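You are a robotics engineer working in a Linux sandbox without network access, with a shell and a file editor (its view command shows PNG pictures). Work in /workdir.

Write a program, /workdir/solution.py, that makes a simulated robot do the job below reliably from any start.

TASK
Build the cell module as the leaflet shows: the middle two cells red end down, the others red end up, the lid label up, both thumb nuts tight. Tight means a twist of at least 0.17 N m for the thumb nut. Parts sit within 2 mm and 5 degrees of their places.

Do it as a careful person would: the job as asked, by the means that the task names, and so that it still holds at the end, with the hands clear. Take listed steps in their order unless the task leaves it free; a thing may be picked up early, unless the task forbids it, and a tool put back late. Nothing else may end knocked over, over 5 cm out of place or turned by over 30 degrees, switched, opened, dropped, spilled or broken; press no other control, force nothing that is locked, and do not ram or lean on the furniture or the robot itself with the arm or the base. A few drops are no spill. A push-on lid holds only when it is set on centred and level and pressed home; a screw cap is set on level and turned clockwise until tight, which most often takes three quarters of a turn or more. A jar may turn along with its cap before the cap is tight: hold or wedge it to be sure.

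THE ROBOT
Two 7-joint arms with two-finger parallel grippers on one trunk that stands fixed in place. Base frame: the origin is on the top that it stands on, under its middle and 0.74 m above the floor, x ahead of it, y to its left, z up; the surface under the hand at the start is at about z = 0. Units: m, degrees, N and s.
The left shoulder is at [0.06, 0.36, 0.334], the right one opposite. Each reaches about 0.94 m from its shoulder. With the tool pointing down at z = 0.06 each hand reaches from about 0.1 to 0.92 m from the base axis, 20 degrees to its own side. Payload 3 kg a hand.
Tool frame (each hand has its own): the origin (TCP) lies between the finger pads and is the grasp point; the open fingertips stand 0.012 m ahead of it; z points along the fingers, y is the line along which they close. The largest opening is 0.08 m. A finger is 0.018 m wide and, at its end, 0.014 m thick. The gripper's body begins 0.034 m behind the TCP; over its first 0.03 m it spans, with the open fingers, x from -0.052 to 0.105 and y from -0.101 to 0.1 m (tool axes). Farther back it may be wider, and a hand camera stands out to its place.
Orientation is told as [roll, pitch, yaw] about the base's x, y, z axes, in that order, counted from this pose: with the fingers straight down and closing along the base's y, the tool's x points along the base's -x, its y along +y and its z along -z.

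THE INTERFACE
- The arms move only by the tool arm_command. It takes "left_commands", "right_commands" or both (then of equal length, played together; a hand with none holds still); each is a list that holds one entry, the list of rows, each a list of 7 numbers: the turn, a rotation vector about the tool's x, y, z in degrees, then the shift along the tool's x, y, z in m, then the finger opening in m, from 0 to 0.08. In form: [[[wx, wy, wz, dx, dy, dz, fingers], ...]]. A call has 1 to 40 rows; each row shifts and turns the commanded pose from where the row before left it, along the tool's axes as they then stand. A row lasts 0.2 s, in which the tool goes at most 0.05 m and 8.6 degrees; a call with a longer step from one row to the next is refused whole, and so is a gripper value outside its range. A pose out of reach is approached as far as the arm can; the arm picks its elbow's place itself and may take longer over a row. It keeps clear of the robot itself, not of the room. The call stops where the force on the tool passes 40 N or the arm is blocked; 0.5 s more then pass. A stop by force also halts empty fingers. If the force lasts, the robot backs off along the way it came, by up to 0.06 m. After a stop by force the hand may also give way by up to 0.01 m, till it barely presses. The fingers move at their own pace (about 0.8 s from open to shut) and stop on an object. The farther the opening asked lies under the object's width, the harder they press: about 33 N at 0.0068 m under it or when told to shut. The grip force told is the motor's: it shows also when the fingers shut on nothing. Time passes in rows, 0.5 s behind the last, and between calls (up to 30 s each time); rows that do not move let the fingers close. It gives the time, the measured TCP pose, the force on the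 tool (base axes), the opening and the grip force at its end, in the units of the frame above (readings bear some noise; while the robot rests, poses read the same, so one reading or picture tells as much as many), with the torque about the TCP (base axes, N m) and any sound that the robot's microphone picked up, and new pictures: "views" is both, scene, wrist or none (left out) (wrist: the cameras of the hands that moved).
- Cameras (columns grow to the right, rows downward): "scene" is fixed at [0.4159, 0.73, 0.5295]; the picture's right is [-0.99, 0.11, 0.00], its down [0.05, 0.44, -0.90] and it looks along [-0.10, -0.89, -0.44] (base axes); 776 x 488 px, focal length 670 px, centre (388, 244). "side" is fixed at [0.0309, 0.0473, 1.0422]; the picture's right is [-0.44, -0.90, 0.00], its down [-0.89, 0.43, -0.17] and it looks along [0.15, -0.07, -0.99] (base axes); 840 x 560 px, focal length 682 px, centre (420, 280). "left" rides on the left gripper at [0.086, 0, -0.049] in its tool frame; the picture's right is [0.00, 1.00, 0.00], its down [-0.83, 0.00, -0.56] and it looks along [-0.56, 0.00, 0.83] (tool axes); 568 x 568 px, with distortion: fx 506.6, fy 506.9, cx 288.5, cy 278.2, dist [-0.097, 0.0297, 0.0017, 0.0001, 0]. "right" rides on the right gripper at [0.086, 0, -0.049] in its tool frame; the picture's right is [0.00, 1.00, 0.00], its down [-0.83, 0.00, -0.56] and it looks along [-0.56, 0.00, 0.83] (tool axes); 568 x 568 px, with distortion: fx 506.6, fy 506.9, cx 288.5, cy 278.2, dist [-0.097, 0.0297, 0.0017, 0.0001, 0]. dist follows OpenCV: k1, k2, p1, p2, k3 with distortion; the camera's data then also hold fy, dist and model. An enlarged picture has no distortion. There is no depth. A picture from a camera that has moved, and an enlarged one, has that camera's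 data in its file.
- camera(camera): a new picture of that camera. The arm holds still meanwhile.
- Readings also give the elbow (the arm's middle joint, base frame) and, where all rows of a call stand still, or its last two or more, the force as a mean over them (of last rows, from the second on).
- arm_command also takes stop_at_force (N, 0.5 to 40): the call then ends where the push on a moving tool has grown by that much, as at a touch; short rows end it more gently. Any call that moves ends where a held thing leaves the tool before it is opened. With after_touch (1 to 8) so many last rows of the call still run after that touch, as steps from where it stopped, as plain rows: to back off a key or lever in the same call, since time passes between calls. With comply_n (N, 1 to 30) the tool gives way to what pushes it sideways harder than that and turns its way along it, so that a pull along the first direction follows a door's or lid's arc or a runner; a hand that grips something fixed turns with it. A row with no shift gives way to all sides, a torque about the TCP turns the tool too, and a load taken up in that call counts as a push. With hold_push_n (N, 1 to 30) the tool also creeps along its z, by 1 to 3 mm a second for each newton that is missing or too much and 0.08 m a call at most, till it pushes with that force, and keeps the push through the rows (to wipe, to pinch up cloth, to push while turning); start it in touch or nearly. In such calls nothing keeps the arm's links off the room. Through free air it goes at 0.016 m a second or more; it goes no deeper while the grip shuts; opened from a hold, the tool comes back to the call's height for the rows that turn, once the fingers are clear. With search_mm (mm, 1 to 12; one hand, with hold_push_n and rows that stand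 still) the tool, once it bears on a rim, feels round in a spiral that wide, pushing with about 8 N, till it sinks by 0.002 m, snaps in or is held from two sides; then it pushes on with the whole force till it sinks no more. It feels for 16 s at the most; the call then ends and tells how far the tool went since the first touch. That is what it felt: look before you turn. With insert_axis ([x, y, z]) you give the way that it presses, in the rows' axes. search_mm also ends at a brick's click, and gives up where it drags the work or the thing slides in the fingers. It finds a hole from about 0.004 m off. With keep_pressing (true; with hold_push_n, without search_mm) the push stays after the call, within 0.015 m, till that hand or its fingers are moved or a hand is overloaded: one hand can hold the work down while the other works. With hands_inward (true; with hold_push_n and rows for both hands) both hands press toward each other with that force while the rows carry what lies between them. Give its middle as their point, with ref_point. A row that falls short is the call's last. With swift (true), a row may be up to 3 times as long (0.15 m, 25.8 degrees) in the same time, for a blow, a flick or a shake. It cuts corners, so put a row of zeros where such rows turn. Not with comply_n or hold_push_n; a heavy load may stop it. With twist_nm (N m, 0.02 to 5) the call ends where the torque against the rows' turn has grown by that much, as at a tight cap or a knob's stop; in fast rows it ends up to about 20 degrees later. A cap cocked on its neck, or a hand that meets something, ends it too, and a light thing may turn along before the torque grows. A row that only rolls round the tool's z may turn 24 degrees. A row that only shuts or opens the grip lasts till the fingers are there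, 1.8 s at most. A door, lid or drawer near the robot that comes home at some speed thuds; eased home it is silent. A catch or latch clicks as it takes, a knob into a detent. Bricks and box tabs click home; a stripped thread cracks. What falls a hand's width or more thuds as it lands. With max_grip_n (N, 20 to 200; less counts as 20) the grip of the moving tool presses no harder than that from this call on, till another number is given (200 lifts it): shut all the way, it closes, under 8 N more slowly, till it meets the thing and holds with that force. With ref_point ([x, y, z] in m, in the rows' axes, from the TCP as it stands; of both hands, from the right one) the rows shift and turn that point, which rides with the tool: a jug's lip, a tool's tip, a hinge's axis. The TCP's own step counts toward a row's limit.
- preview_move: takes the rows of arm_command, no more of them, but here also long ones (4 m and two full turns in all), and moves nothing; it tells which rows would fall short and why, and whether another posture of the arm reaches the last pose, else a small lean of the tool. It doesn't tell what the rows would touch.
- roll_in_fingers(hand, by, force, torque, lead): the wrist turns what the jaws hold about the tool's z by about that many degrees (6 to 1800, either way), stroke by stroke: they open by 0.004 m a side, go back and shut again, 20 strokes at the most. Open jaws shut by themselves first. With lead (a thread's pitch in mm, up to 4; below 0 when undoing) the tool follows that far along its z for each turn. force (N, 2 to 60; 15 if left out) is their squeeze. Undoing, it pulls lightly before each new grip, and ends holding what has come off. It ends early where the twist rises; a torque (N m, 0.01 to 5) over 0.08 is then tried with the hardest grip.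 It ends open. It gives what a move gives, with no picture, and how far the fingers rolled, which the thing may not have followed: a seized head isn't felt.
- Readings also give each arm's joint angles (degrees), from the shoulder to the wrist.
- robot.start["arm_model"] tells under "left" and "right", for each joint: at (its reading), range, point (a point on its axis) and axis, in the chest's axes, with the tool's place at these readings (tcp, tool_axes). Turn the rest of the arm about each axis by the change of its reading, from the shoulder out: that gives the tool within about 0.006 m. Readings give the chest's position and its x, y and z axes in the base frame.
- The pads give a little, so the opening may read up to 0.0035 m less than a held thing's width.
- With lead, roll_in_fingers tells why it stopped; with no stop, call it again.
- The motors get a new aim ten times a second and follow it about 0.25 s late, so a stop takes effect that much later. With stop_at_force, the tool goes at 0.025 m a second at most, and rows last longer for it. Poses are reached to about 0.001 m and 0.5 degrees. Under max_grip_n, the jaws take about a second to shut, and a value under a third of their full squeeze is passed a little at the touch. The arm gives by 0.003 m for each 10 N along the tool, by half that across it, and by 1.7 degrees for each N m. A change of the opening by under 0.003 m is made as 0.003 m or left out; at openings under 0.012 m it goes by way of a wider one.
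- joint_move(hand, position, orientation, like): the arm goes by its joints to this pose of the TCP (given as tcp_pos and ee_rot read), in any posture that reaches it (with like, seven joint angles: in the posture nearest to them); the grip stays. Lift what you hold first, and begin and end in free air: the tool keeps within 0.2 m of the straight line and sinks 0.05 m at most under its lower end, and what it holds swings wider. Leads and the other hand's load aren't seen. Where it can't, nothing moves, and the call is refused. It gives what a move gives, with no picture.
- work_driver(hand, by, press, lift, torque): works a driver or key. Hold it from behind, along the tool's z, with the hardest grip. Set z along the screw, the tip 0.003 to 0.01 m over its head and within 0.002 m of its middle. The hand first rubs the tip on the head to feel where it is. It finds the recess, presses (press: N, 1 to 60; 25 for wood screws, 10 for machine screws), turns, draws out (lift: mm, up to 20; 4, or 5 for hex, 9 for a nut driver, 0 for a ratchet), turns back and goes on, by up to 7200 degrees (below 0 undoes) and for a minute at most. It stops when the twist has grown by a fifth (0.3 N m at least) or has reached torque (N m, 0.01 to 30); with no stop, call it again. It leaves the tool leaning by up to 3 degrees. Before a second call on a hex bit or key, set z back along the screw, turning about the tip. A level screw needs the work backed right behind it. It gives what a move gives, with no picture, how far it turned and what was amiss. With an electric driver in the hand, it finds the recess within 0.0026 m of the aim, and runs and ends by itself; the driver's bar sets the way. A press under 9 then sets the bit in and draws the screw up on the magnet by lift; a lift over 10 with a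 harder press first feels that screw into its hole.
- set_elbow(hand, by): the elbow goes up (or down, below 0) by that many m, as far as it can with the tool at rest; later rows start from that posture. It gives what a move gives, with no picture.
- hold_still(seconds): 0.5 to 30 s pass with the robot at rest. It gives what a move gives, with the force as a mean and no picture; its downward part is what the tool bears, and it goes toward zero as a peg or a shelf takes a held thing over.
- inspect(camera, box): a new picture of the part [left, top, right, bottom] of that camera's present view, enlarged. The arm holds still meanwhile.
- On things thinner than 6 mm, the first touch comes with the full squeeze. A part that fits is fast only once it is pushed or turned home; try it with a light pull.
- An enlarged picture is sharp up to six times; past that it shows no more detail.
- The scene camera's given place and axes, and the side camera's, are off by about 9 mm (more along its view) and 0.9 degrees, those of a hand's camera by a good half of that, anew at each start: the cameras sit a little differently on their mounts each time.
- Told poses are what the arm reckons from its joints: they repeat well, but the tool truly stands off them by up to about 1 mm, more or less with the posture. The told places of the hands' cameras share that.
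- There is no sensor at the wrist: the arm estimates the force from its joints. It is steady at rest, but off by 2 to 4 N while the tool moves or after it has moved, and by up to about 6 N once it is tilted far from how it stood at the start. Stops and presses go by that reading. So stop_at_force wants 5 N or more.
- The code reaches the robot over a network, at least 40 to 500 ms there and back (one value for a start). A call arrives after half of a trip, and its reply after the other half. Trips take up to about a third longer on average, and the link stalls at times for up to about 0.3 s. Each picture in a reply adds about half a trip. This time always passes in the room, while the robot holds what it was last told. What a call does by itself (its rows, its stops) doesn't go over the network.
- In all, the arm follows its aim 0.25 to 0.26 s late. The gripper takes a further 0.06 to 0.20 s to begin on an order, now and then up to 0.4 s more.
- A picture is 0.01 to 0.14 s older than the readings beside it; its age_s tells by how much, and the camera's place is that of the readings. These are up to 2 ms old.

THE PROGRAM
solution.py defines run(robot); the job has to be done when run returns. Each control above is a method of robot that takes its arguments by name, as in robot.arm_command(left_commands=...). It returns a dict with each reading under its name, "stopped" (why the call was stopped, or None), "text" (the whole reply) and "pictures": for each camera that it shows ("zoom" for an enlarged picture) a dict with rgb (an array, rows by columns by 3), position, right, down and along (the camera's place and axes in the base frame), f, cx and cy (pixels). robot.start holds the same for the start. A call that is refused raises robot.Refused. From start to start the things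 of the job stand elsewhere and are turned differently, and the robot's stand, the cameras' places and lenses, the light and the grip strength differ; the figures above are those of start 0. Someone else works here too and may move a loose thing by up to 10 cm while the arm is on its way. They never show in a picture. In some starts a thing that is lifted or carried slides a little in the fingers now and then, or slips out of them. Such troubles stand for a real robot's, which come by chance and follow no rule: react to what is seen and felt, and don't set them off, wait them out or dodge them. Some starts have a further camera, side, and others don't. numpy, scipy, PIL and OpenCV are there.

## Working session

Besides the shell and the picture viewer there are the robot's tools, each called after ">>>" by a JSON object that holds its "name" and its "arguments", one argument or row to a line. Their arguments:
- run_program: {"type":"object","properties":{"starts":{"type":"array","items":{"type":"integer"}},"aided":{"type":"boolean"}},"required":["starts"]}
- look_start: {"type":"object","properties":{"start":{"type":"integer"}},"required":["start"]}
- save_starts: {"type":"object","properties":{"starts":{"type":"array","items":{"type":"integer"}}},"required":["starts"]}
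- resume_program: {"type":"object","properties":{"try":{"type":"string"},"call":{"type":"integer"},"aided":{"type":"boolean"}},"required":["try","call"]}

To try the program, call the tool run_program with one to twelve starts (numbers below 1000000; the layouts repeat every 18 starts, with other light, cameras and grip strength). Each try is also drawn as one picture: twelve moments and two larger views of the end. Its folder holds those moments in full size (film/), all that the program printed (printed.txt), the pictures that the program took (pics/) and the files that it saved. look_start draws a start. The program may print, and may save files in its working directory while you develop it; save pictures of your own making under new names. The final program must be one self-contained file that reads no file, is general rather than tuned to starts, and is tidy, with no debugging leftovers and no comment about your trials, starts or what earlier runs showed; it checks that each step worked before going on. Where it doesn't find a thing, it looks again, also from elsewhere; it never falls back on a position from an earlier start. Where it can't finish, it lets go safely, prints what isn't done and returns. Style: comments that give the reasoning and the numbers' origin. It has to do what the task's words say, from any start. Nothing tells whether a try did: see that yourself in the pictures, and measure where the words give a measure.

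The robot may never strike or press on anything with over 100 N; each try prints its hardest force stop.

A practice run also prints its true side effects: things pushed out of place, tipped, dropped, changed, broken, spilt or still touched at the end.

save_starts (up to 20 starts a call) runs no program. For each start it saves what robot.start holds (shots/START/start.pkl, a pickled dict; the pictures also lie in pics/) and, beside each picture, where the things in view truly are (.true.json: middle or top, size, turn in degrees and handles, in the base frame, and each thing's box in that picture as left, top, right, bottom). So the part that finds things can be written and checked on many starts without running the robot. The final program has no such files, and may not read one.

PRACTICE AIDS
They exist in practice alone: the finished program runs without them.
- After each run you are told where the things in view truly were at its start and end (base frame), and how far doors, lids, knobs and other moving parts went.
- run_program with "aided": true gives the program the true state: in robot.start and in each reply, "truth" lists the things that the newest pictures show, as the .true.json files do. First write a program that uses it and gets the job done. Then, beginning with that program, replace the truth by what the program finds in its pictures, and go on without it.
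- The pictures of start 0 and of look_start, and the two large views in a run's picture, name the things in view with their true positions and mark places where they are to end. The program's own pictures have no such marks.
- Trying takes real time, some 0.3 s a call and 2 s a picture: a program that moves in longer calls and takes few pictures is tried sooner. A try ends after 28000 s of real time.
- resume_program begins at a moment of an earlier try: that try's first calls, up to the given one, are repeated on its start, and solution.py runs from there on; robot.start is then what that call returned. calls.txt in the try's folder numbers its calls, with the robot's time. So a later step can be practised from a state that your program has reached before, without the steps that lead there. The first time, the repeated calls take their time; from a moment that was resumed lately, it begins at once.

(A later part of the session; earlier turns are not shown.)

```bash
cd /workdir && cat src/p4*.py src/p5*.py
```

```text
# ---------------------------------------------------------------- what lies where

LYING = turn(1, np.pi / 2)
# How each kind can rest on a surface: its axes, its origin's height, and the headings to try.
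RESTS = {"cell": [(np.eye(3), 0.035, [0]), (FLIP, 0.035, [0]), (LYING, 0.0105, range(0, 360, 15))],
         "nut": [(np.eye(3), 0, [0])],
         "plate": [(np.eye(3), 0, range(0, 180, 15))],
         "lid": [(np.eye(3), 0, range(0, 180, 15))],
         "case": [(np.eye(3), 0, range(0, 180, 15))]}
RESTING = np.array([0.005, 0.005, 0.0003, 1e-4, 1e-4, 5 * DEG])      # a resting thing only slides and spins
HOLE_FLOOR = 0.006       # cells in the block stand this much higher


def spun(thing, angle):
    return thing.at(pose(thing.place, turn(2, angle) @ thing.frame[:3, :3]))


def make_robot(arms):
    """The robot's fixed parts, which hide some of the table: the trunk's foot and the arms' columns."""
    kind = Kind("robot", GREY)
    kind.barrel(0, 0, 47, 0, 60, GREY)
    kind.body(-10, 0, 175, 65, 55, 97, GREY)
    for arm in arms.values():
        x, y, _ = arm.foot / MM
        kind.barrel(x, y, 75, 0, 330, GREY)
        kind.body(x - 75, y, 160, 190, 0, 90, GREY)
    return Thing(kind, np.eye(4))


class UnseenRoom:
    """What is allowed for before the first look round: a leaflet anywhere ahead, and walls as near as
    they can be, which is just beyond the arms as they stand or the room that they need to turn in."""

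    def __init__(self, rig):
        spheres = [arm.spheres(rig.joints(hand), finger_spheres(0.08)) for hand, arm in rig.arms.items()]
        far = max(0.62, *((centres[:, 0] + radii).max() for centres, radii, _ in spheres))
        wide = max(0.51, *((np.abs(centres[:, 1]) + radii).max() for centres, radii, _ in spheres))
        right = max(0.51, (spheres[1][1] - spheres[1][0][:, 1]).max())
        self.solids = [box((0.3, -3, -1), (3, 3, 0.29)), box((far, -3, -1), (3, 3, 3)),
                       box((-3, -3, -1), (3, -right, 3)), box((-3, wide, -1), (3, 3, 3))]


class Room:
    """The table's open part, and what stands round it: leaflets and walls. Mapped in cells of 1 cm."""
    CORNER, CELLS, STEP = np.array([-0.3, -1.4, 0.0]), (130, 260, 50), 0.01

    def __init__(self, views):
        x, y, z = (low + self.STEP * np.arange(count) for low, count in zip(self.CORNER, self.CELLS))
        points = np.stack(np.meshgrid(x, y, [0], indexing="ij"), -1)[:, :, 0]
        bare = np.zeros(points.shape[:2], np.uint8)
        for view in views:
            pixels = view.project(points)
            shown = view.shows(pixels) & ((points - view.eye) @ view.camera[:3, 2] > 0)
            u, v = pixels[shown].astype(int).T
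            bare[shown] |= cv2.erode((view.colours == WOOD).astype(np.uint8), np.ones((5, 5)))[v, u]
        bare = cv2.morphologyEx(bare, cv2.MORPH_OPEN, np.ones((3, 3)))
        # No part hides a square of 15 cm, so what does is a leaflet, a wall or the table's end.
        hidden = cv2.morphologyEx(1 - bare, cv2.MORPH_OPEN, np.ones((15, 15)))
        self.open = cv2.dilate(hidden, np.ones((5, 5))) * (1 - bare) == 0
        # The leaflets are 0.265 high and lean away from the robot by 30 degrees; take 0.28 and 27.
        ahead = ~self.open & (x > 0.25)[:, None]
        height = np.minimum(0.28, np.cumsum(ahead, 0) * self.STEP / np.tan(27 * DEG)) * ahead
        height = cv2.dilate(height, np.ones((1, 5)))      # one that stands askew also leans sideways
        self.field = distance_transform_edt(z >= height[..., None]) * self.STEP - 0.008

        def table_end(places, shown):
            """Where most rows of the map that reach farthest leave the table."""
            ends = np.where(shown, places, -np.inf).max(1)
            return np.median(ends[ends > ends.max() - 0.08])

        # A wall is taken to stand wherever the table ends, or is lost from sight, ahead and at the sides.
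        self.solids = [self, box((table_end(x, bare.T), -3, -1), (3, 3, 3), 0.012),
                       box((-3, -3, -1), (3, -table_end(-y, bare), 3), 0.012),
                       box((-3, table_end(y, bare), -1), (3, 3, 3), 0.012)]
        self.points = points[cv2.erode(self.open.astype(np.uint8), np.ones((9, 9))) > 0]

    def is_open(self, point):
        i, j = np.round((point[:2] - self.CORNER[:2]) / self.STEP).astype(int)
        return 0 <= i < self.CELLS[0] and 0 <= j < self.CELLS[1] and self.open[i, j]

    def distance(self, points):
        return map_coordinates(self.field, ((points - self.CORNER) / self.STEP).T, order=1, mode="nearest")


class Scene:
    """The loose things, kept up to date from each new picture."""

    def __init__(self, arms, room):
        self.robot, self.room, self.things = make_robot(arms), room, []
        self.kinds = [CASE, LID, PLATE, CELL, NUT]      # those that are looked for

    def build_up(self, seats):
        """From now on the case is taken to carry the parts of these seats."""
        self.kinds[0] = CASE
        for seat in seats:
            self.kinds[0] = self.kinds[0].carrying(seat.kind, seat.now)
        for case in self.all("case"):
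            case.kind = self.kinds[0]

    def all(self, name):
        return sorted((thing for thing in self.things if thing.kind.name == name), key=lambda thing: -thing.trust)

    def beside(self, thing, held=None):
        return [other for other in (self.robot, held, *self.things) if other is not None and other is not thing]

    def settled(self, thing):
        """An upright cell stands on the table, unless it is in the block."""
        if not is_upright_cell(thing):
            return thing
        in_block = any((np.abs(apply(inv(block.frame), thing.place[None])[0, :2]) < (0.07, 0.043)).all()
                       for block in self.all("block"))
        return thing.at(raised(thing.frame, 0.035 + HOLE_FLOOR * in_block - thing.place[2]))

    def home_in(self, view, thing, others, reach):
        """Closes in on a thing from a guess: by its colours first, by its edges last."""
        turns = thing.kind is not NUT and not is_upright_cell(thing)
        best = view.match(thing, others, reach)
        for angle in (8 * DEG, 4 * DEG, 2 * DEG):
            reach = max(reach / 3, 0.002)
            guess = self.settled(best.thing)
            best = max((view.match(spun(guess, a), others, reach) for a in ((0, -angle, angle) if turns else (0,))),
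                       key=lambda match: match.score)
        if best.score < 0.3:
            return best
        thing, support = refine([view], best.thing, others, RESTING)
        return replace(view.match(thing, others), support=support)

    def update(self, view, held=None, colours=(GREY, ORANGE, GREEN, BRASS)):
        """Follows the known things that should show in this view, then looks for new ones."""
        for thing in sorted(self.things, key=lambda thing: np.linalg.norm(thing.place - view.eye)):
            others = self.beside(thing, held)
            if thing.kind is BLOCK or view.match(thing, others).seen < 0.6:
                continue
            found = self.home_in(view, thing, others, min(0.02, 0.004 + 2 * thing.error))
            if found.seen > 0.5 and believable(found):
                self.adopt(thing, found, view)
            elif view.match(thing, others).seen > 0.8:
                self.things.remove(thing)
        for colour in colours:
            self.discover(view, [kind for kind in self.kinds if kind.colour == colour], held)
        self.follow_block(view, held)

    def adopt(self, thing, found, view):
        # A place is good to about 1.5 % of the distance that it was seen from; of a part, to less.
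        error = 0.015 * np.linalg.norm(thing.place - view.eye) / found.seen ** 2
        if error < 1.3 * thing.error or np.linalg.norm(found.thing.place - thing.place) > error + thing.error:
            thing.frame, thing.error = found.thing.frame, error
        thing.trust += found.score * found.support

    def discover(self, view, kinds, held):
        """Tries the kinds on each patch of their colour that no known thing accounts for."""
        left = cv2.medianBlur((view.colours == kinds[0].colour).astype(np.uint8), 3)[::2, ::2].copy()

        def strike(things):
            v, u = np.nonzero(left)
            if len(u):
                rays = view.rays(2 * np.c_[u, v])
                left[v, u] = np.isinf(view.depth(rays, things, 0.003)) & (rays[:, 2] < -0.2)

        strike([thing for thing in self.beside(None, held) if thing.kind is not BLOCK])
        width = cv2.distanceTransform(np.pad(left, 1), cv2.DIST_L2, 5)[1:-1, 1:-1]
        v, u = np.nonzero((width > 1.5) & (width == cv2.dilate(width, np.ones((9, 9)))))
        for k in np.argsort(-width[v, u]):
            pixel = 2 * np.array([u[k], v[k]])
            spot = view.ground(pixel, 0.02)[0]
            half_width = 2 * width[v[k], u[k]] / view.scale(spot)
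            if (not left[v[k], u[k]] or not 0.004 < half_width < 0.055 or view.scale(spot) < 650
                    or not self.room.is_open(spot)):
                continue
            cv2.circle(left, (int(u[k]), int(v[k])), int(2 * width[v[k], u[k]]), 0, -1)
            others, trials = self.beside(None, held), []
            for kind in kinds:
                for axes, height, headings in RESTS[kind.name]:
                    middle = height + kind.corners[:, 2].mean() * 0.5
                    place = (*view.ground(pixel, middle)[0, :2], height)
                    guesses = [Thing(kind, pose(place, turn(2, h * DEG) @ axes)) for h in headings]
                    rough = max((view.match(guess, others, 0.7 * kind.radius) for guess in guesses),
                                key=lambda match: match.score)
                    if rough.score > 0.35 and rough.on_table > 0.2:
                        trials.append(self.home_in(view, rough.thing, others, 0.01))
            best = max(trials, key=lambda match: match.score * match.support, default=None)
            if best and best.score > 0.62 and best.support > 0.3 and best.seen > 0.7 and best.on_table > 0.4:
                self.adopt(best.thing, best, view)
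                self.things.append(best.thing)
                strike([best.thing])

    def follow_block(self, view, held):
        """The block has the table's colour, so it is told by the cells in its holes and by its edges."""
        cells = [thing for thing in self.things if is_upright_cell(thing)]
        block = next(iter(self.all("block")), None)
        others, guesses = self.beside(block, held), [block] if block else []
        if len(cells) > 1:
            holes, places = np.c_[np.array(HOLES) * MM, np.zeros(6)], np.array([(*c.place[:2], 0) for c in cells])
            frames = np.array([pose(places[a], turn(2, np.arctan2(*(places[b] - places[a])[1::-1])))
                               @ inv(pose(p, turn(2, np.arctan2(*(q - p)[1::-1]))))
                               for a, b in itertools.combinations(range(len(cells)), 2)
                               for p, q in itertools.permutations(holes, 2)])
            misses = cdist(apply(frames, holes).reshape(-1, 3), places).reshape(len(frames), 6, -1).min(1)
            filled = np.maximum(0, 1 - (misses / 0.012) ** 2).sum(1)
            for k in np.argsort(-filled)[:12]:
                if filled[k] > max(1.5, filled.max() - 0.5):
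                    guesses.append(Thing(BLOCK, frames[k]))
        fits = [refine([view], guess, others, RESTING, reaches=(8, 5, 3, 2)) for guess in guesses
                if view.shows(view.project(guess.place), 20)]
        found, support = max(fits, key=lambda fit: fit[1], default=(None, 0))
        if support > 0.35:
            if not block:
                self.things.append(block := found)
            self.adopt(block, Match(found, 1, 1, 1, support), view)


def believable(match):
    return match.score > 0.5 and match.support > 0.2


# ---------------------------------------------------------------- driving the robot

class Setback(Exception):
    """A step did not work out; the caller looks again and decides anew."""


class NoWay(Setback):
    """The robot refused a move, and stayed where it was."""


class Rig:
    """The robot's controls in terms of poses. Each hand's commanded pose is tracked in aim."""

    def __init__(self, robot):
        self.robot, self.now = robot, robot.start
        self.arms = {hand: Arm(hand, robot.start) for hand in HANDS}
        self.aim = {hand: self.tool(hand) for hand in HANDS}
        self.opening = dict.fromkeys(HANDS, 0.08)

    def tool(self, hand):
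        axes = Rotation.from_euler("xyz", self.now[hand + "_ee_rot"], degrees=True).as_matrix()
        return pose(self.now[hand + "_tcp_pos"], axes @ FINGERS_DOWN)

    def joints(self, hand):
        return self.arms[hand].joints(self.now[hand + "_joint angles"])

    def width(self, hand):
        return self.now[hand + "_opening"]

    def twist(self, hand):
        return self.now[hand + "_torque"][2]

    def rest(self):
        self.now = self.robot.hold_still(seconds=0.5)

    def picture(self, hand):
        self.rest()
        return self.robot.camera(camera=hand)["pictures"][hand]

    def rows(self, hand, goals, speed):
        """Rows that lead straight from one goal to the next; a row lasts 0.2 s."""
        out, at = [], self.aim[hand]
        for goal in goals:
            length, angle = apart(at, goal)
            count = int(max(1, np.ceil(length / (0.2 * speed)), np.ceil(angle / (8 * DEG))))
            twist = Rotation.from_matrix(at[:3, :3].T @ goal[:3, :3]).as_rotvec() / count
            shift, axes = (goal[:3, 3] - at[:3, 3]) / count, at[:3, :3]
            for _ in range(count):
                out.append([*twist / DEG, *axes.T @ shift, self.opening[hand]])
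                axes = axes @ Rotation.from_rotvec(twist).as_matrix()
            at = goal
        return out

    def send(self, hand, rows, goal, **options):
        """Plays rows that end at goal, and returns why they didn't get there, if they didn't."""
        rows = np.array(rows, float).tolist()
        for first in range(0, len(rows), 40):
            self.now = self.robot.arm_command(**{hand + "_commands": [rows[first:first + 40]]}, **options)
            if self.now["stopped"]:
                break
        length, angle = apart(self.tool(hand), goal)
        fault = self.now["stopped"] or ("it fell short" if length > 0.008 or angle > 4 * DEG else None)
        self.aim[hand] = self.tool(hand) if fault or "commanded pose is now" in self.now["text"] else goal
        return fault

    def glide(self, hand, *goals, speed=0.12, **options):
        return self.send(hand, self.rows(hand, goals, speed), goals[-1], **options)

    def roll(self, hand, angle, feed=0.0, **options):
        """Turns the tool about its z and feeds it along that; such rows may turn by 24 degrees."""
        count = int(np.ceil(abs(angle) / (22.6 * DEG)))
        rows = [[0, 0, angle / DEG / count, 0, 0, feed / count, self.opening[hand]]] * count
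        return self.send(hand, rows, self.aim[hand] @ pose(UP * feed, turn(2, angle)), **options)

    def grip(self, hand, opening):
        self.opening[hand] = opening
        self.send(hand, [[0] * 6 + [opening]], self.aim[hand])

    def swing(self, hand, path):
        """Moves by the joints through the postures of a path."""
        arm = self.arms[hand]
        for a, b in zip(path, path[1:]):
            # joint_move leaves the straight joint line if the tool strays or sags, so cut such moves up.
            for parts in range(1, 9):
                tcp = arm.frames(np.linspace(a, b, 8 * parts + 1))[-1][:, :3, 3]
                pieces = [tcp[8 * k:8 * k + 9] for k in range(parts)]
                if all(np.linalg.norm(p - np.linspace(p[0], p[-1], 9), axis=1).max() < 0.15
                       and p[:, 2].min() > min(p[0, 2], p[-1, 2]) - 0.035 for p in pieces):
                    break
            for q in np.linspace(a, b, parts + 1)[1:]:
                goal = arm.frames(q)[-1]
                angles = Rotation.from_matrix(goal[:3, :3] @ FINGERS_DOWN).as_euler("xyz", degrees=True)
                try:
                    reply = self.robot.joint_move(hand=hand, position=goal[:3, 3].tolist(),
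                                                  orientation=angles.tolist(), like=arm.reading(q).tolist())
                except self.robot.Refused as refusal:
                    raise NoWay(f"a move was refused: {refusal}") from None
                self.now, self.aim[hand] = reply, goal
                if reply["stopped"]:
                    self.rest()
                    self.aim[hand] = self.tool(hand)
                    raise Setback(f"a move was stopped: {reply['stopped']}")
```

```bash
cd /workdir && cat src/p6*.py
```

```text
# ---------------------------------------------------------------- choosing grasps and postures

@dataclass(eq=False)
class Seat:
    """Where a part belongs in the case's frame, and heights above that: where it meets its pocket
    or the posts, and where it may be let go."""
    name: str
    kind: Kind
    frame: np.ndarray
    entry: float
    drops: tuple
    turned: float = 0.0      # of a nut: how far it has been screwed on

    @property
    def now(self):
        """Where the part should be by now."""
        return raised(self.frame, max(0, THREAD - PITCH * self.turned / (2 * np.pi)) * (self.kind is NUT))


PITCH, THREAD = 0.001, 0.006      # a nut takes the thread 6 mm above the lid and sinks 1 mm a turn


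def leaflet_seats():
    """The seats in the leaflet's order.

    A cell is let go 18 mm deep in its pocket, since the fingers must stay above its neighbours.
    """
    cells = [Seat(f"cell {k + 1}", CELL, pose(np.array([x, y, 38.5]) * MM, FLIP if x == 0 else np.eye(3)),
                  0.04, (0.022, 0.03)) for k, (x, y) in enumerate(POCKETS)]
    slabs = [Seat(f"the {kind.name}", kind, pose(UP * z), 0.1025 - z, (0.0,))
             for kind, z in ((PLATE, 0.0735), (LID, 0.0815))]
    nuts = [Seat(f"nut {k + 1}", NUT, pose((x * MM, 0, 0.0935)), 0.009, (THREAD,)) for k, x in enumerate(POST_X)]
    return cells + slabs + nuts


@dataclass
class Stand:
    """A way to work at one spot: tool poses from aloft down to the work, and both arms' postures."""
    hand: str
    tools: np.ndarray
    q: np.ndarray
    park: np.ndarray
    cost: float
    sweep: float = 0.0       # how far the tool can then turn clockwise

    @property
    def work(self):
        return self.tools[-1]


OTHER = dict(zip(HANDS, HANDS[::-1]))
# An idle arm folds up over its foot. If the other one has to reach round it, it turns away or stands up.
PARKS = np.array([[a, -30, 0, -100, 0, 70, 45] for a in (0, 25, -25)]
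                 + [[a, -20, 0, -35, 0, 90, 45] for a in (0, 45, -45, 90, -90)]) * DEG
# A lean of the tool costs accuracy, so it is used only where the upright tool doesn't fit.
LEANS = np.array([0, 10, -10, 20, -20, 30, 40, 50]) * DEG
SPINS = np.arange(0, 360, 15) * DEG
SWEEPS = np.array([270, 180, 120, 75]) * DEG      # strokes for a nut, the longest that fits first


def open_for(kind, placing=False):
    """The opening that leaves a thing some room: less is needed to let go than to come down round it."""
    return kind.width + (0.007 if placing else 0.016)


def spins(kind):
    return SPINS if kind.is_round else np.array([0, np.pi])


def grasps(thing, seat):
    """Groups of tool poses that take a thing, best first. The poses of a group all give the same hold."""
    kind, place = thing.kind, thing.place
    bottom = apply(thing.frame, kind.corners)[:, 2].min()

    def low_over(spot, yaws, lean):
        # The fingertips' lower corner stays 1.5 mm above what the thing lies on.
        height = bottom + 0.0015 + 0.012 * np.cos(lean) + 0.009 * abs(np.sin(lean))
        return [tool_pose((*spot(yaw)[:2], height), yaw, lean) for yaw in yaws]

    def along(by):
        return lambda yaw: place - by * turn(2, yaw)[:, 0]

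    if is_upright_cell(thing):
        # Taken 7 mm under its top end, it can go deep into a pocket between other cells.
        for lean in LEANS:
            yield [tool_pose(place + UP * 0.028, yaw, lean) for yaw in SPINS]
    elif kind is CELL:
        # A lying cell is taken near the end that is to be on top, with the camera on that side.
        tail = -thing.frame[:3, 2] * seat.frame[2, 2]
        for lean in np.array([-20, -10, 0]) * DEG:
            yield low_over(along(0.024), [np.arctan2(tail[1], tail[0])], lean)
    elif kind is NUT:
        for lean in LEANS:
            yield low_over(along(0), SPINS, lean)
    elif kind.name == "case":
        # Closing along its length, the pads bear the overhang's weight by pressure and not by friction.
        for lean, askew in itertools.product(LEANS, np.array([90, -90, 60, -60, 120, -120, 30, -30, 150, -150]) * DEG):
            yield [thing.frame @ pose(axes=turn(2, yaw)) @ tool_pose((0.049, 0, 0.074), askew, lean)
                   for yaw in (0, np.pi)]
    else:
        choices = itertools.product(np.array([0, 15, -15, 30, -30, 42, -42, 48, -48]) * MM, LEANS)
        for by, lean in sorted(choices, key=lambda c: abs(c[0] - 0.002) / 0.015 + abs(c[1]) / (10 * DEG)):
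            yield low_over(along(by), heading(thing.frame) + spins(kind), lean)


def descent(tool, load):
    """Tool poses straight down to this one, from where hand and load clear all clutter by 1 cm."""
    shape = np.vstack([HAND_SPHERES, finger_spheres(0.08)])
    low = (apply(tool, shape[:, :3])[:, 2] - shape[:, 3]).min()
    rise = CLUTTER + 0.01 - min(low, apply(tool @ load.frame, load.kind.corners)[:, 2].min())
    return np.array([raised(tool, by) for by in np.linspace(max(rise, 0.02), 0, int(max(rise, 0) / 0.03) + 2)])


def load_spheres(load):
    """Spheres that wrap a thing, in the frame that it is given in."""
    low, high = load.kind.corners[0], load.kind.corners[-1]
    counts = np.ceil((high - low) / 0.025).astype(int)
    cells = [np.linspace(a, b, 2 * n + 1)[1::2] for a, b, n in zip(low, high, counts)]
    centres = apply(load.frame, np.array(list(itertools.product(*cells))))
    return np.c_[centres, np.full(len(centres), 0.013)]


class Chooser:
    """Decides which hand does a step, and how. A load is a thing given in the tool's frame."""

    def __init__(self, rig, scene):
        self.rig, self.scene, self.barred = rig, scene, []

    def planner(self, hand, other_q):
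        arms = self.rig.arms
        return Planner(arms[hand], arms[OTHER[hand]], other_q, self.scene.room.solids)

    def stand(self, hand, chains, opening, solids, sweep=0.0, hasty=False):
        """The best of some descents that the arm can make, or None. With hasty, any that will do."""
        rig, fingers, solids = self.rig, finger_spheres(opening), [table(), *solids]
        turns = pose(axes=turn(2, np.linspace(0, sweep, int(sweep / (15 * DEG)) + 1)[1:]))
        chains = [chain for chain in chains if not any(
            hand == barred.hand and np.less(apart(chain[-1], barred.work), (0.01, 20 * DEG)).all() for barred in self.barred)]
        crowded = chains and np.linalg.norm((chains[0][-1, :3, 3] - rig.arms[OTHER[hand]].foot)[:2]) < 0.35
        for k, park in enumerate(PARKS if crowded else PARKS[:1]):
            if k and self.planner(OTHER[hand], PARKS[0]).gap(park[None], finger_spheres(0.08), [])[0] < 0.01:
                continue
            planner, found = self.planner(hand, park), []
            for chain in chains:
                tools = np.concatenate([chain, chain[-1] @ turns])
                if planner.hand_gap(tools, fingers, solids).min() < 0:
                    continue
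                posture = planner.posture(tools, fingers, solids, rig.joints(hand))
                if posture:
                    room = planner.hand_gap(tools, fingers, solids[1:]).min()
                    found.append(Stand(hand, chain, posture[1], park,
                                       posture[0] + 2 * max(0, 1 - room / 0.012) + 0.5 * (k > 0), sweep))
                    if hasty:
                        break
            if found:
                return min(found, key=lambda stand: stand.cost)
        return None

    def placing(self, hand, load, frame, solids, sweep=0.0, angles=None, hasty=False):
        """How a hand can bring its load down to a pose, turned in any way that comes to the same."""
        angles = spins(load.kind) if angles is None else angles
        tools = [pose(frame[:3, 3], turn(2, angle) @ frame[:3, :3]) @ inv(load.frame) for angle in angles]
        return self.stand(hand, [descent(tool, load) for tool in tools], open_for(load.kind, True), solids, sweep, hasty)

    def seating(self, hand, load, seat, case, solids, hasty=False):
        """How a hand can bring its load to a seat.

        A nut needs an upright tool with room to turn. A slab that is held by an end sags between the pads.
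        """
        if load.kind is NUT and load.frame[2, 2] > -np.cos(5 * DEG) or load.kind in SLABS and (
                np.linalg.norm(load.place) > 0.036):
            return None
        sweeps = (0,) if load.kind is not NUT else SWEEPS[-1:] if hasty else SWEEPS
        for drop, sweep in itertools.product(seat.drops, sweeps):
            stand = self.placing(hand, load, raised(case.frame @ seat.frame, drop), solids, sweep, hasty=hasty)
            if stand:
                return stand
        return None

    def picking(self, hands, thing, seat, solids, onward, groups=None):
        """How to take a thing so that onward(hand, load) finds a way on. Gives the stand and the load."""
        for tools in itertools.islice(grasps(thing, seat), groups):
            load, found = thing.at(inv(tools[0]) @ thing.frame), []
            for hand in hands:
                stand = self.stand(hand, [descent(tool, thing.at(inv(tool) @ thing.frame)) for tool in tools],
                                   open_for(thing.kind), solids)
                after = stand and onward(hand, load)
                if after:
                    found.append(replace(stand, cost=stand.cost + after.cost))
            if found:
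                stand = min(found, key=lambda stand: stand.cost)
                return stand, thing.at(inv(stand.work) @ thing.frame)
        return None

    def direct(self, hands, thing, seat, case):
        """A pick from which the thing can go straight on to its seat."""
        solids = [other for other in self.scene.things if other is not thing]
        return self.picking(hands, thing, seat, solids,
                            lambda hand, load: self.seating(hand, load, seat, case, solids, hasty=True),
                            groups=None if thing.kind is CELL else 1 if thing.kind is NUT else 14)

    def free_spots(self, kind, axes, height, near, solids):
        """Poses on the bare table with room round them, the roomiest near a point first."""
        points = self.scene.room.points[::3]
        points = points[(np.linalg.norm(points - near, axis=1) < 0.4) & (points[:, 0] > 0.1)]
        yaws = (0,) if kind.is_round else np.arange(0, 180, 30) * DEG
        frames = np.concatenate([pose(points + UP * height, turn(2, yaw) @ axes) for yaw in yaws])
        shape = load_spheres(Thing(kind, np.eye(4)))
        room = least_gap([*solids, self.scene.robot, *self.scene.room.solids], apply(frames, shape[:, :3]), shape[:, 3])
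        # The arms have the most freedom well clear of their own columns and of the trunk.
        columns = [arm.foot for arm in self.rig.arms.values()] + [np.zeros(3)]
        cramped = np.maximum(0, 0.28 - cdist(frames[:, :3, 3], columns).min(1))
        cost = 0.15 * np.linalg.norm(frames[:, :3, 3] - near, axis=1) - np.minimum(room, 0.05) + 0.5 * cramped
        chosen = []
        for k in np.argsort(cost):
            if room[k] > 0.012 and all(np.greater(apart(frames[k], f), (0.04, 40 * DEG)).any() for f in chosen):
                chosen.append(frames[k])
                yield frames[k]
                if len(chosen) == 12:
                    return

    def workable(self, hands, case, seats):
        """Whether each seat of a case that stands so can be served by some hand in its best hold."""
        solids = [thing for thing in self.scene.things if thing.kind.name not in ("case", "cell")]
        for seat in seats:
            part = Thing(seat.kind, seat.frame)
            load = part.at(inv(next(grasps(part, seat))[0]) @ part.frame)
            if not any(self.seating(hand, load, seat, case, [case, *solids], hasty=True) for hand in hands):
                return False
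        return True

    def viewpoint(self, hands, point, distance, yaws, leans=(0, 20 * DEG), upward=0.0):
        """A stand whose camera has a point at some distance, upward (an angle) of the picture's middle."""
        seen = apply(MOUNT, distance * np.array([[0, -np.sin(upward), np.cos(upward)]]))[0]
        for lean in leans:
            tools = [tool_pose(point, yaw, lean) @ pose(-seen) for yaw in yaws]
            found = [self.stand(hand, [tool[None] for tool in tools], 0.08, []) for hand in hands]
            if any(found):
                return min(filter(None, found), key=lambda stand: stand.cost)
        return None
```

```bash
cd /workdir && sed -n 1,290p src/p7*.py
```

```text
# ---------------------------------------------------------------- the job

class GiveUp(Exception):
    """The job can't be finished."""


# A load can only move in the pads' plane: it slides down, and it swings if it is held off its middle.
HELD = np.array([0.0003, 0.0002, 0.003, 0.2 * DEG, 3 * DEG, 0.2 * DEG])
SEATED = np.array([0.002, 0.002, 0.004, 1 * DEG, 1 * DEG, 2 * DEG])
NO_LOAD = Thing(NUT, pose((0, 0, -0.02)))      # stands in for a load where there is none: it adds no size
TIGHT = 0.18      # N m: a rise of the twist that tells a nut that is down from one that runs
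TOUCH = 9      # N: a guarded move ends here, clear of the 2 to 4 N by which the force reading wanders


class Job:
    def __init__(self, robot):
        self.rig = Rig(robot)
        self.lenses = {hand: Lens(robot.start["pictures"][hand]) for hand in HANDS}
        self.scene = Scene(self.rig.arms, UnseenRoom(self.rig))
        self.choose = Chooser(self.rig, self.scene)
        self.seats, self.filled, self.done = leaflet_seats(), [], []
        self.hands = []                      # those whose camera is calibrated
        self.busy, self.load = "right", None
        self.last_seen = {}                  # for each kind, where to begin a search for it

    # ---- moving

    def travel(self, hand, q):
        """Takes an arm to a posture; if the robot refuses one way there, another is tried."""
        rig = self.rig
        at_tool = finger_spheres(rig.width(hand))
        if self.load and hand == self.busy:
            at_tool = np.vstack([at_tool, load_spheres(self.load)])
        for attempt in range(3):
            if np.abs(rig.joints(hand) - q).max() < 1.5 * DEG:
                return
            path = self.choose.planner(hand, rig.joints(OTHER[hand])).route(rig.joints(hand), q, at_tool, attempt == 0)
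            if not path:
                break
            with contextlib.suppress(NoWay):
                return rig.swing(hand, path)
        raise NoWay("no free way was found")

    def go(self, stand):
        """Takes up a stand's first pose. One that turns out to be out of bounds isn't chosen again."""
        hand, other = stand.hand, OTHER[stand.hand]
        try:
            # Where the arm stands now, it may be in the way of the other one as that parks.
            if self.choose.planner(other, self.rig.joints(hand)).gap(stand.park[None], finger_spheres(0.08), [])[0] < -0.005:
                self.travel(hand, PARKS[0])
            self.travel(other, stand.park)
            self.travel(hand, stand.q)
        except Setback:
            self.choose.barred.append(stand)
            raise

    def move(self, hand, *goals, **options):
        fault = self.rig.glide(hand, *goals, **options)
        if fault:
            raise Setback(f"a move was stopped: {fault}")

    def rise(self, hand):
        """Lifts a hand, and what it holds, straight up out of the clutter."""
        load = self.load if self.load and hand == self.busy else NO_LOAD
        top = descent(self.rig.aim[hand], load)[0]
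        if top[2, 3] - self.rig.aim[hand][2, 3] > 0.021:
            self.move(hand, top, speed=0.1)

    # ---- looking

    def snap(self, hand):
        picture = self.rig.picture(hand)
        return View(picture, self.rig.tool(hand), self.rig.width(hand), self.lenses[hand])

    def look(self, hand):
        view, held = self.snap(hand), None
        if self.load and hand == self.busy:
            self.check_hold()
            held = self.see_load(view)
        self.scene.update(view, held)
        return view, held

    def check_hold(self):
        if abs(self.rig.width(self.busy) - self.load.kind.width) > 0.004:
            raise Setback(f"the {self.load.kind.name} is not in the fingers")

    def see_load(self, view):
        """Measures how the load sits in the fingers. One picture can't tell a shift along the line of
        sight, so a change is put down to what its weight can do."""
        load, others = self.load, self.scene.all("case")
        spread = HELD * (1, 1, 1, 1, 0.1 if load.kind is NUT else 1, 1)      # a nut is held at its middle
        down = unit(np.cross(view.tool[:3, 1], np.cross(-UP, view.tool[:3, 1])))
        pads = pose(view.tool[:3, 3], np.stack([np.cross(view.tool[:3, 1], down), view.tool[:3, 1], down], 1))

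        def fit(slide, swing):
            guess = pads @ pose(UP * slide, turn(1, swing)) @ inv(pads) @ view.tool @ load.frame
            return refine([view], Thing(load.kind.held, guess), others, spread, (8, 5, 3, 2), pads)

        held, support = fit(0, 0)
        if support < 0.5:
            tries = itertools.product(np.arange(-3, 13, 3) * MM, np.arange(-9, 10, 2.25) * spread[4])
            other, better = max((fit(*change) for change in tries), key=lambda found: found[1])
            if better > support + 0.1:
                held, support = other, better
        # The edges themselves are only good to some 0.5 mm, and such errors shall not add up.
        change = apply(held.frame - view.tool @ load.frame, load.kind.corners)
        if support > 0.25 and np.linalg.norm(change, axis=1).max() > 0.0007:
            load.frame = inv(view.tool) @ held.frame
        load.trust = support
        return load.at(view.tool @ load.frame)

    def observe(self, point, distance, yaws=SPINS[::2], leans=(0, 20 * DEG)):
        """Looks at a point, if some hand can. A slab in the fingers leaves only the picture's top free."""
        hands = [self.busy] if self.load else self.hands
        upward = 20 * DEG if self.load and self.load.kind in SLABS else 0
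        stand = self.choose.viewpoint(hands, point, distance * (1.3 if upward else 1), yaws, leans, upward)
        if stand:
            self.go(stand)
            return self.look(stand.hand)[0]
        return None

    def find(self, name, fits=lambda thing: True):
        """The known things of a kind. If there are none, it looks round, from where one was last."""
        def known():
            return [thing for thing in self.scene.all(name) if fits(thing)]

        def spots():
            centre, points = self.last_seen.get(name, self.last_seen["case"]), self.scene.room.points
            points = points[np.linalg.norm(points - self.last_seen["case"], axis=1) < 0.6]
            yield centre
            for _ in range(2):
                visited = []
                for point in points[np.argsort(np.linalg.norm(points - centre, axis=1))]:
                    if all(np.linalg.norm(point - other) > 0.22 for other in visited):
                        visited.append(point)
                        yield point

        for spot in spots():
            if known():
                break
            # Each look comes from another side, since things hide one another.
            self.observe(spot, 0.36, DICE.choice(SPINS) + SPINS[:12:2])
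        if not known():
            raise GiveUp(f"no {name} was found")
        self.last_seen[name] = known()[0].place * (1, 1, 0)
        return known()

    def case(self):
        return self.find("case")[0]

    def see_case(self, view, held):
        """The case as this very view has it, even if only an end of it shows beside the load."""
        known = self.scene.all("case")
        if not known:
            raise Setback("the case is not where it was")
        case = known[0]
        others = self.scene.beside(case, held)
        if view.match(case, others).seen > 0.05:
            found, support = refine([view], case, others, RESTING, (10, 6, 4, 3, 2))
            if support < 0.3 or view.match(found, others).score < 0.5:
                self.scene.things.remove(case)
                raise Setback("the case is not where it was")
            case.frame = found.frame
        return case

    # ---- getting to know the table

    def survey(self):
        """Each hand looks all round from high up; then the cameras are calibrated and the map is drawn."""
        rig, scene, views = self.rig, self.scene, []
        for hand in HANDS:
            self.move(hand, pose((-0.05, 0, max(0, 0.4 - rig.aim[hand][2, 3]))) @ rig.aim[hand])
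        for hand, aside in (("right", 0.03), ("left", -0.16)):
            spot = tool_pose(rig.arms[hand].foot + (0.31, aside, 0.42), 0)
            stand = self.choose.stand(hand, [spot[None]], 0.08, [])
            if not stand:
                raise GiveUp("there is no room to look round")
            own, arm = [], rig.arms[hand]
            # Five pictures, each of some 70 degrees of the table, cover the circle.
            for last in (arm.low[6] + arm.high[6]) / 2 + np.arange(140, -141, -70) * DEG:
                self.go(replace(stand, q=np.r_[stand.q[:6], last]))
                own.append(self.snap(hand))
            self.lenses[hand].balance(own)
            views += own
        scene.room, scene.things = Room(views), []
        for view in views:
            scene.update(view, colours=(GREY, ORANGE))
        self.hands, self.last_seen["case"] = list(HANDS), np.array([0.25, 0, 0])
        self.case()
        self.hands = []
        for hand in HANDS[::-1]:
            views += self.calibrate(hand)
        if not self.hands:
            raise Setback("no camera could be calibrated")
        for view in views:
            view.aim()
        scene.room, scene.things = Room(views[:10]), []
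        for view in views:
            if any(view.lens is self.lenses[hand] for hand in self.hands):
                scene.update(view)
        return True

    def calibrate(self, hand):
        """Fits a camera's mount to views of one large part from several sides, and gives those views."""
        scene = self.scene
        for target in scene.all("case")[:1] + scene.all("plate")[:1] + scene.all("lid")[:1]:
            middle, stands = apply(target.frame, target.kind.corners).mean(0), []
            for k, side in enumerate(np.arange(4) * np.pi / 2):
                stands.append(self.choose.viewpoint([hand], middle, (0.22, 0.28)[k % 2], side + SPINS[:3] - SPINS[1])
                              or self.choose.viewpoint([hand], middle, 0.34, side + SPINS[:5] - SPINS[2]))
            stands = sorted(filter(None, stands), key=lambda stand: stand.q[6])
            if len(stands) < 3:
                continue
            views, sightings, others = [], [], [scene.robot]
            for stand in stands:
                try:
                    self.go(stand)
                except NoWay:
                    continue
                view = self.snap(hand)
                # An uncalibrated camera misjudges the height too.
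                seen = scene.home_in(view, target, others, 0.03).thing
                seen, support = refine([view], seen, others, SEATED * 4, (12, 8, 5, 3, 2))
                if support > 0.35:
                    views.append(view)
                    sightings.append(seen)
            if len(views) > 2 and refine(views, target, others, RESTING * (3, 3, 1, 1, 1, 1), (2, 3, 2, 2),
                                         sightings=sightings)[1] > 0.5:
                self.hands.append(hand)
                return views
            self.lenses[hand].fix = np.zeros(6)
        return []

    # ---- picking and placing

    def pick(self, thing, stand, load):
        rig, hand = self.rig, stand.hand
        planned, self.busy = thing.frame, hand
        self.last_seen[thing.kind.name] = thing.place * (1, 1, 0)
        rig.grip(hand, open_for(thing.kind))
        self.go(stand)
        self.look(hand)
        if thing not in self.scene.things or np.linalg.norm(thing.place - planned[:3, 3]) > 0.012:
            raise Setback(f"the {thing.kind.name} is not where it was")
        tools = descent(thing.frame @ inv(load.frame), load)
        self.check_room(stand, tools, finger_spheres(open_for(thing.kind)), self.scene.beside(thing)[1:])
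        self.move(hand, tools[0])
        if rig.glide(hand, tools[-1], stop_at_force=TOUCH) and rig.tool(hand)[2, 3] > tools[-1][2, 3] + 0.003:
            self.choose.barred.append(stand)
            raise Setback(f"the fingers met something on the way to the {thing.kind.name}")
        self.load = thing.at(load.frame)
        self.scene.things.remove(thing)
        rig.grip(hand, 0)
        self.check_hold()
        self.rise(hand)
        self.check_hold()

    def check_room(self, stand, tools, at_tool, things):
        if self.choose.planner(stand.hand, stand.park).hand_gap(tools, at_tool, things).min() < -0.002:
            raise Setback("a closer look shows too little room for the hand")

    def let_go(self):
        hand, kind, self.load = self.busy, self.load.kind, None
        self.rig.grip(hand, open_for(kind, True))
        self.rise(hand)

    def fetch(self, seat):
        """Takes a part for a seat: in a hold that can seat it, or else in one that can move it."""
        case, choose = self.case(), self.choose
        parts = self.find(seat.kind.name, lambda thing: thing.frame[2, 2] * seat.frame[2, 2] > -0.5
                          and np.linalg.norm(thing.place - case.place) < 0.8)
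        # Standing cells go before lying ones, and the part with the most room round it goes first.
        parts = sorted(parts, key=lambda thing: -round(abs(thing.frame[2, 2])))
        for part in parts:
            plan = choose.direct(self.hands, part, seat, case)
            if plan:
                return self.pick(part, *plan)
        for part in parts:
            solids = self.scene.beside(part)[1:]
            plan = choose.picking(self.hands, part, seat, solids, lambda hand, load: self.resting(hand, load, seat, part))
            if plan:
                return self.pick(part, *plan)
        if not choose.barred:
            raise GiveUp(f"no hand can take a part for {seat.name}")
        choose.barred.clear()

    def resting(self, hand, load, seat, gone=None):
        """A stand to put a load on the table so that it can be taken again in a better hold."""
```

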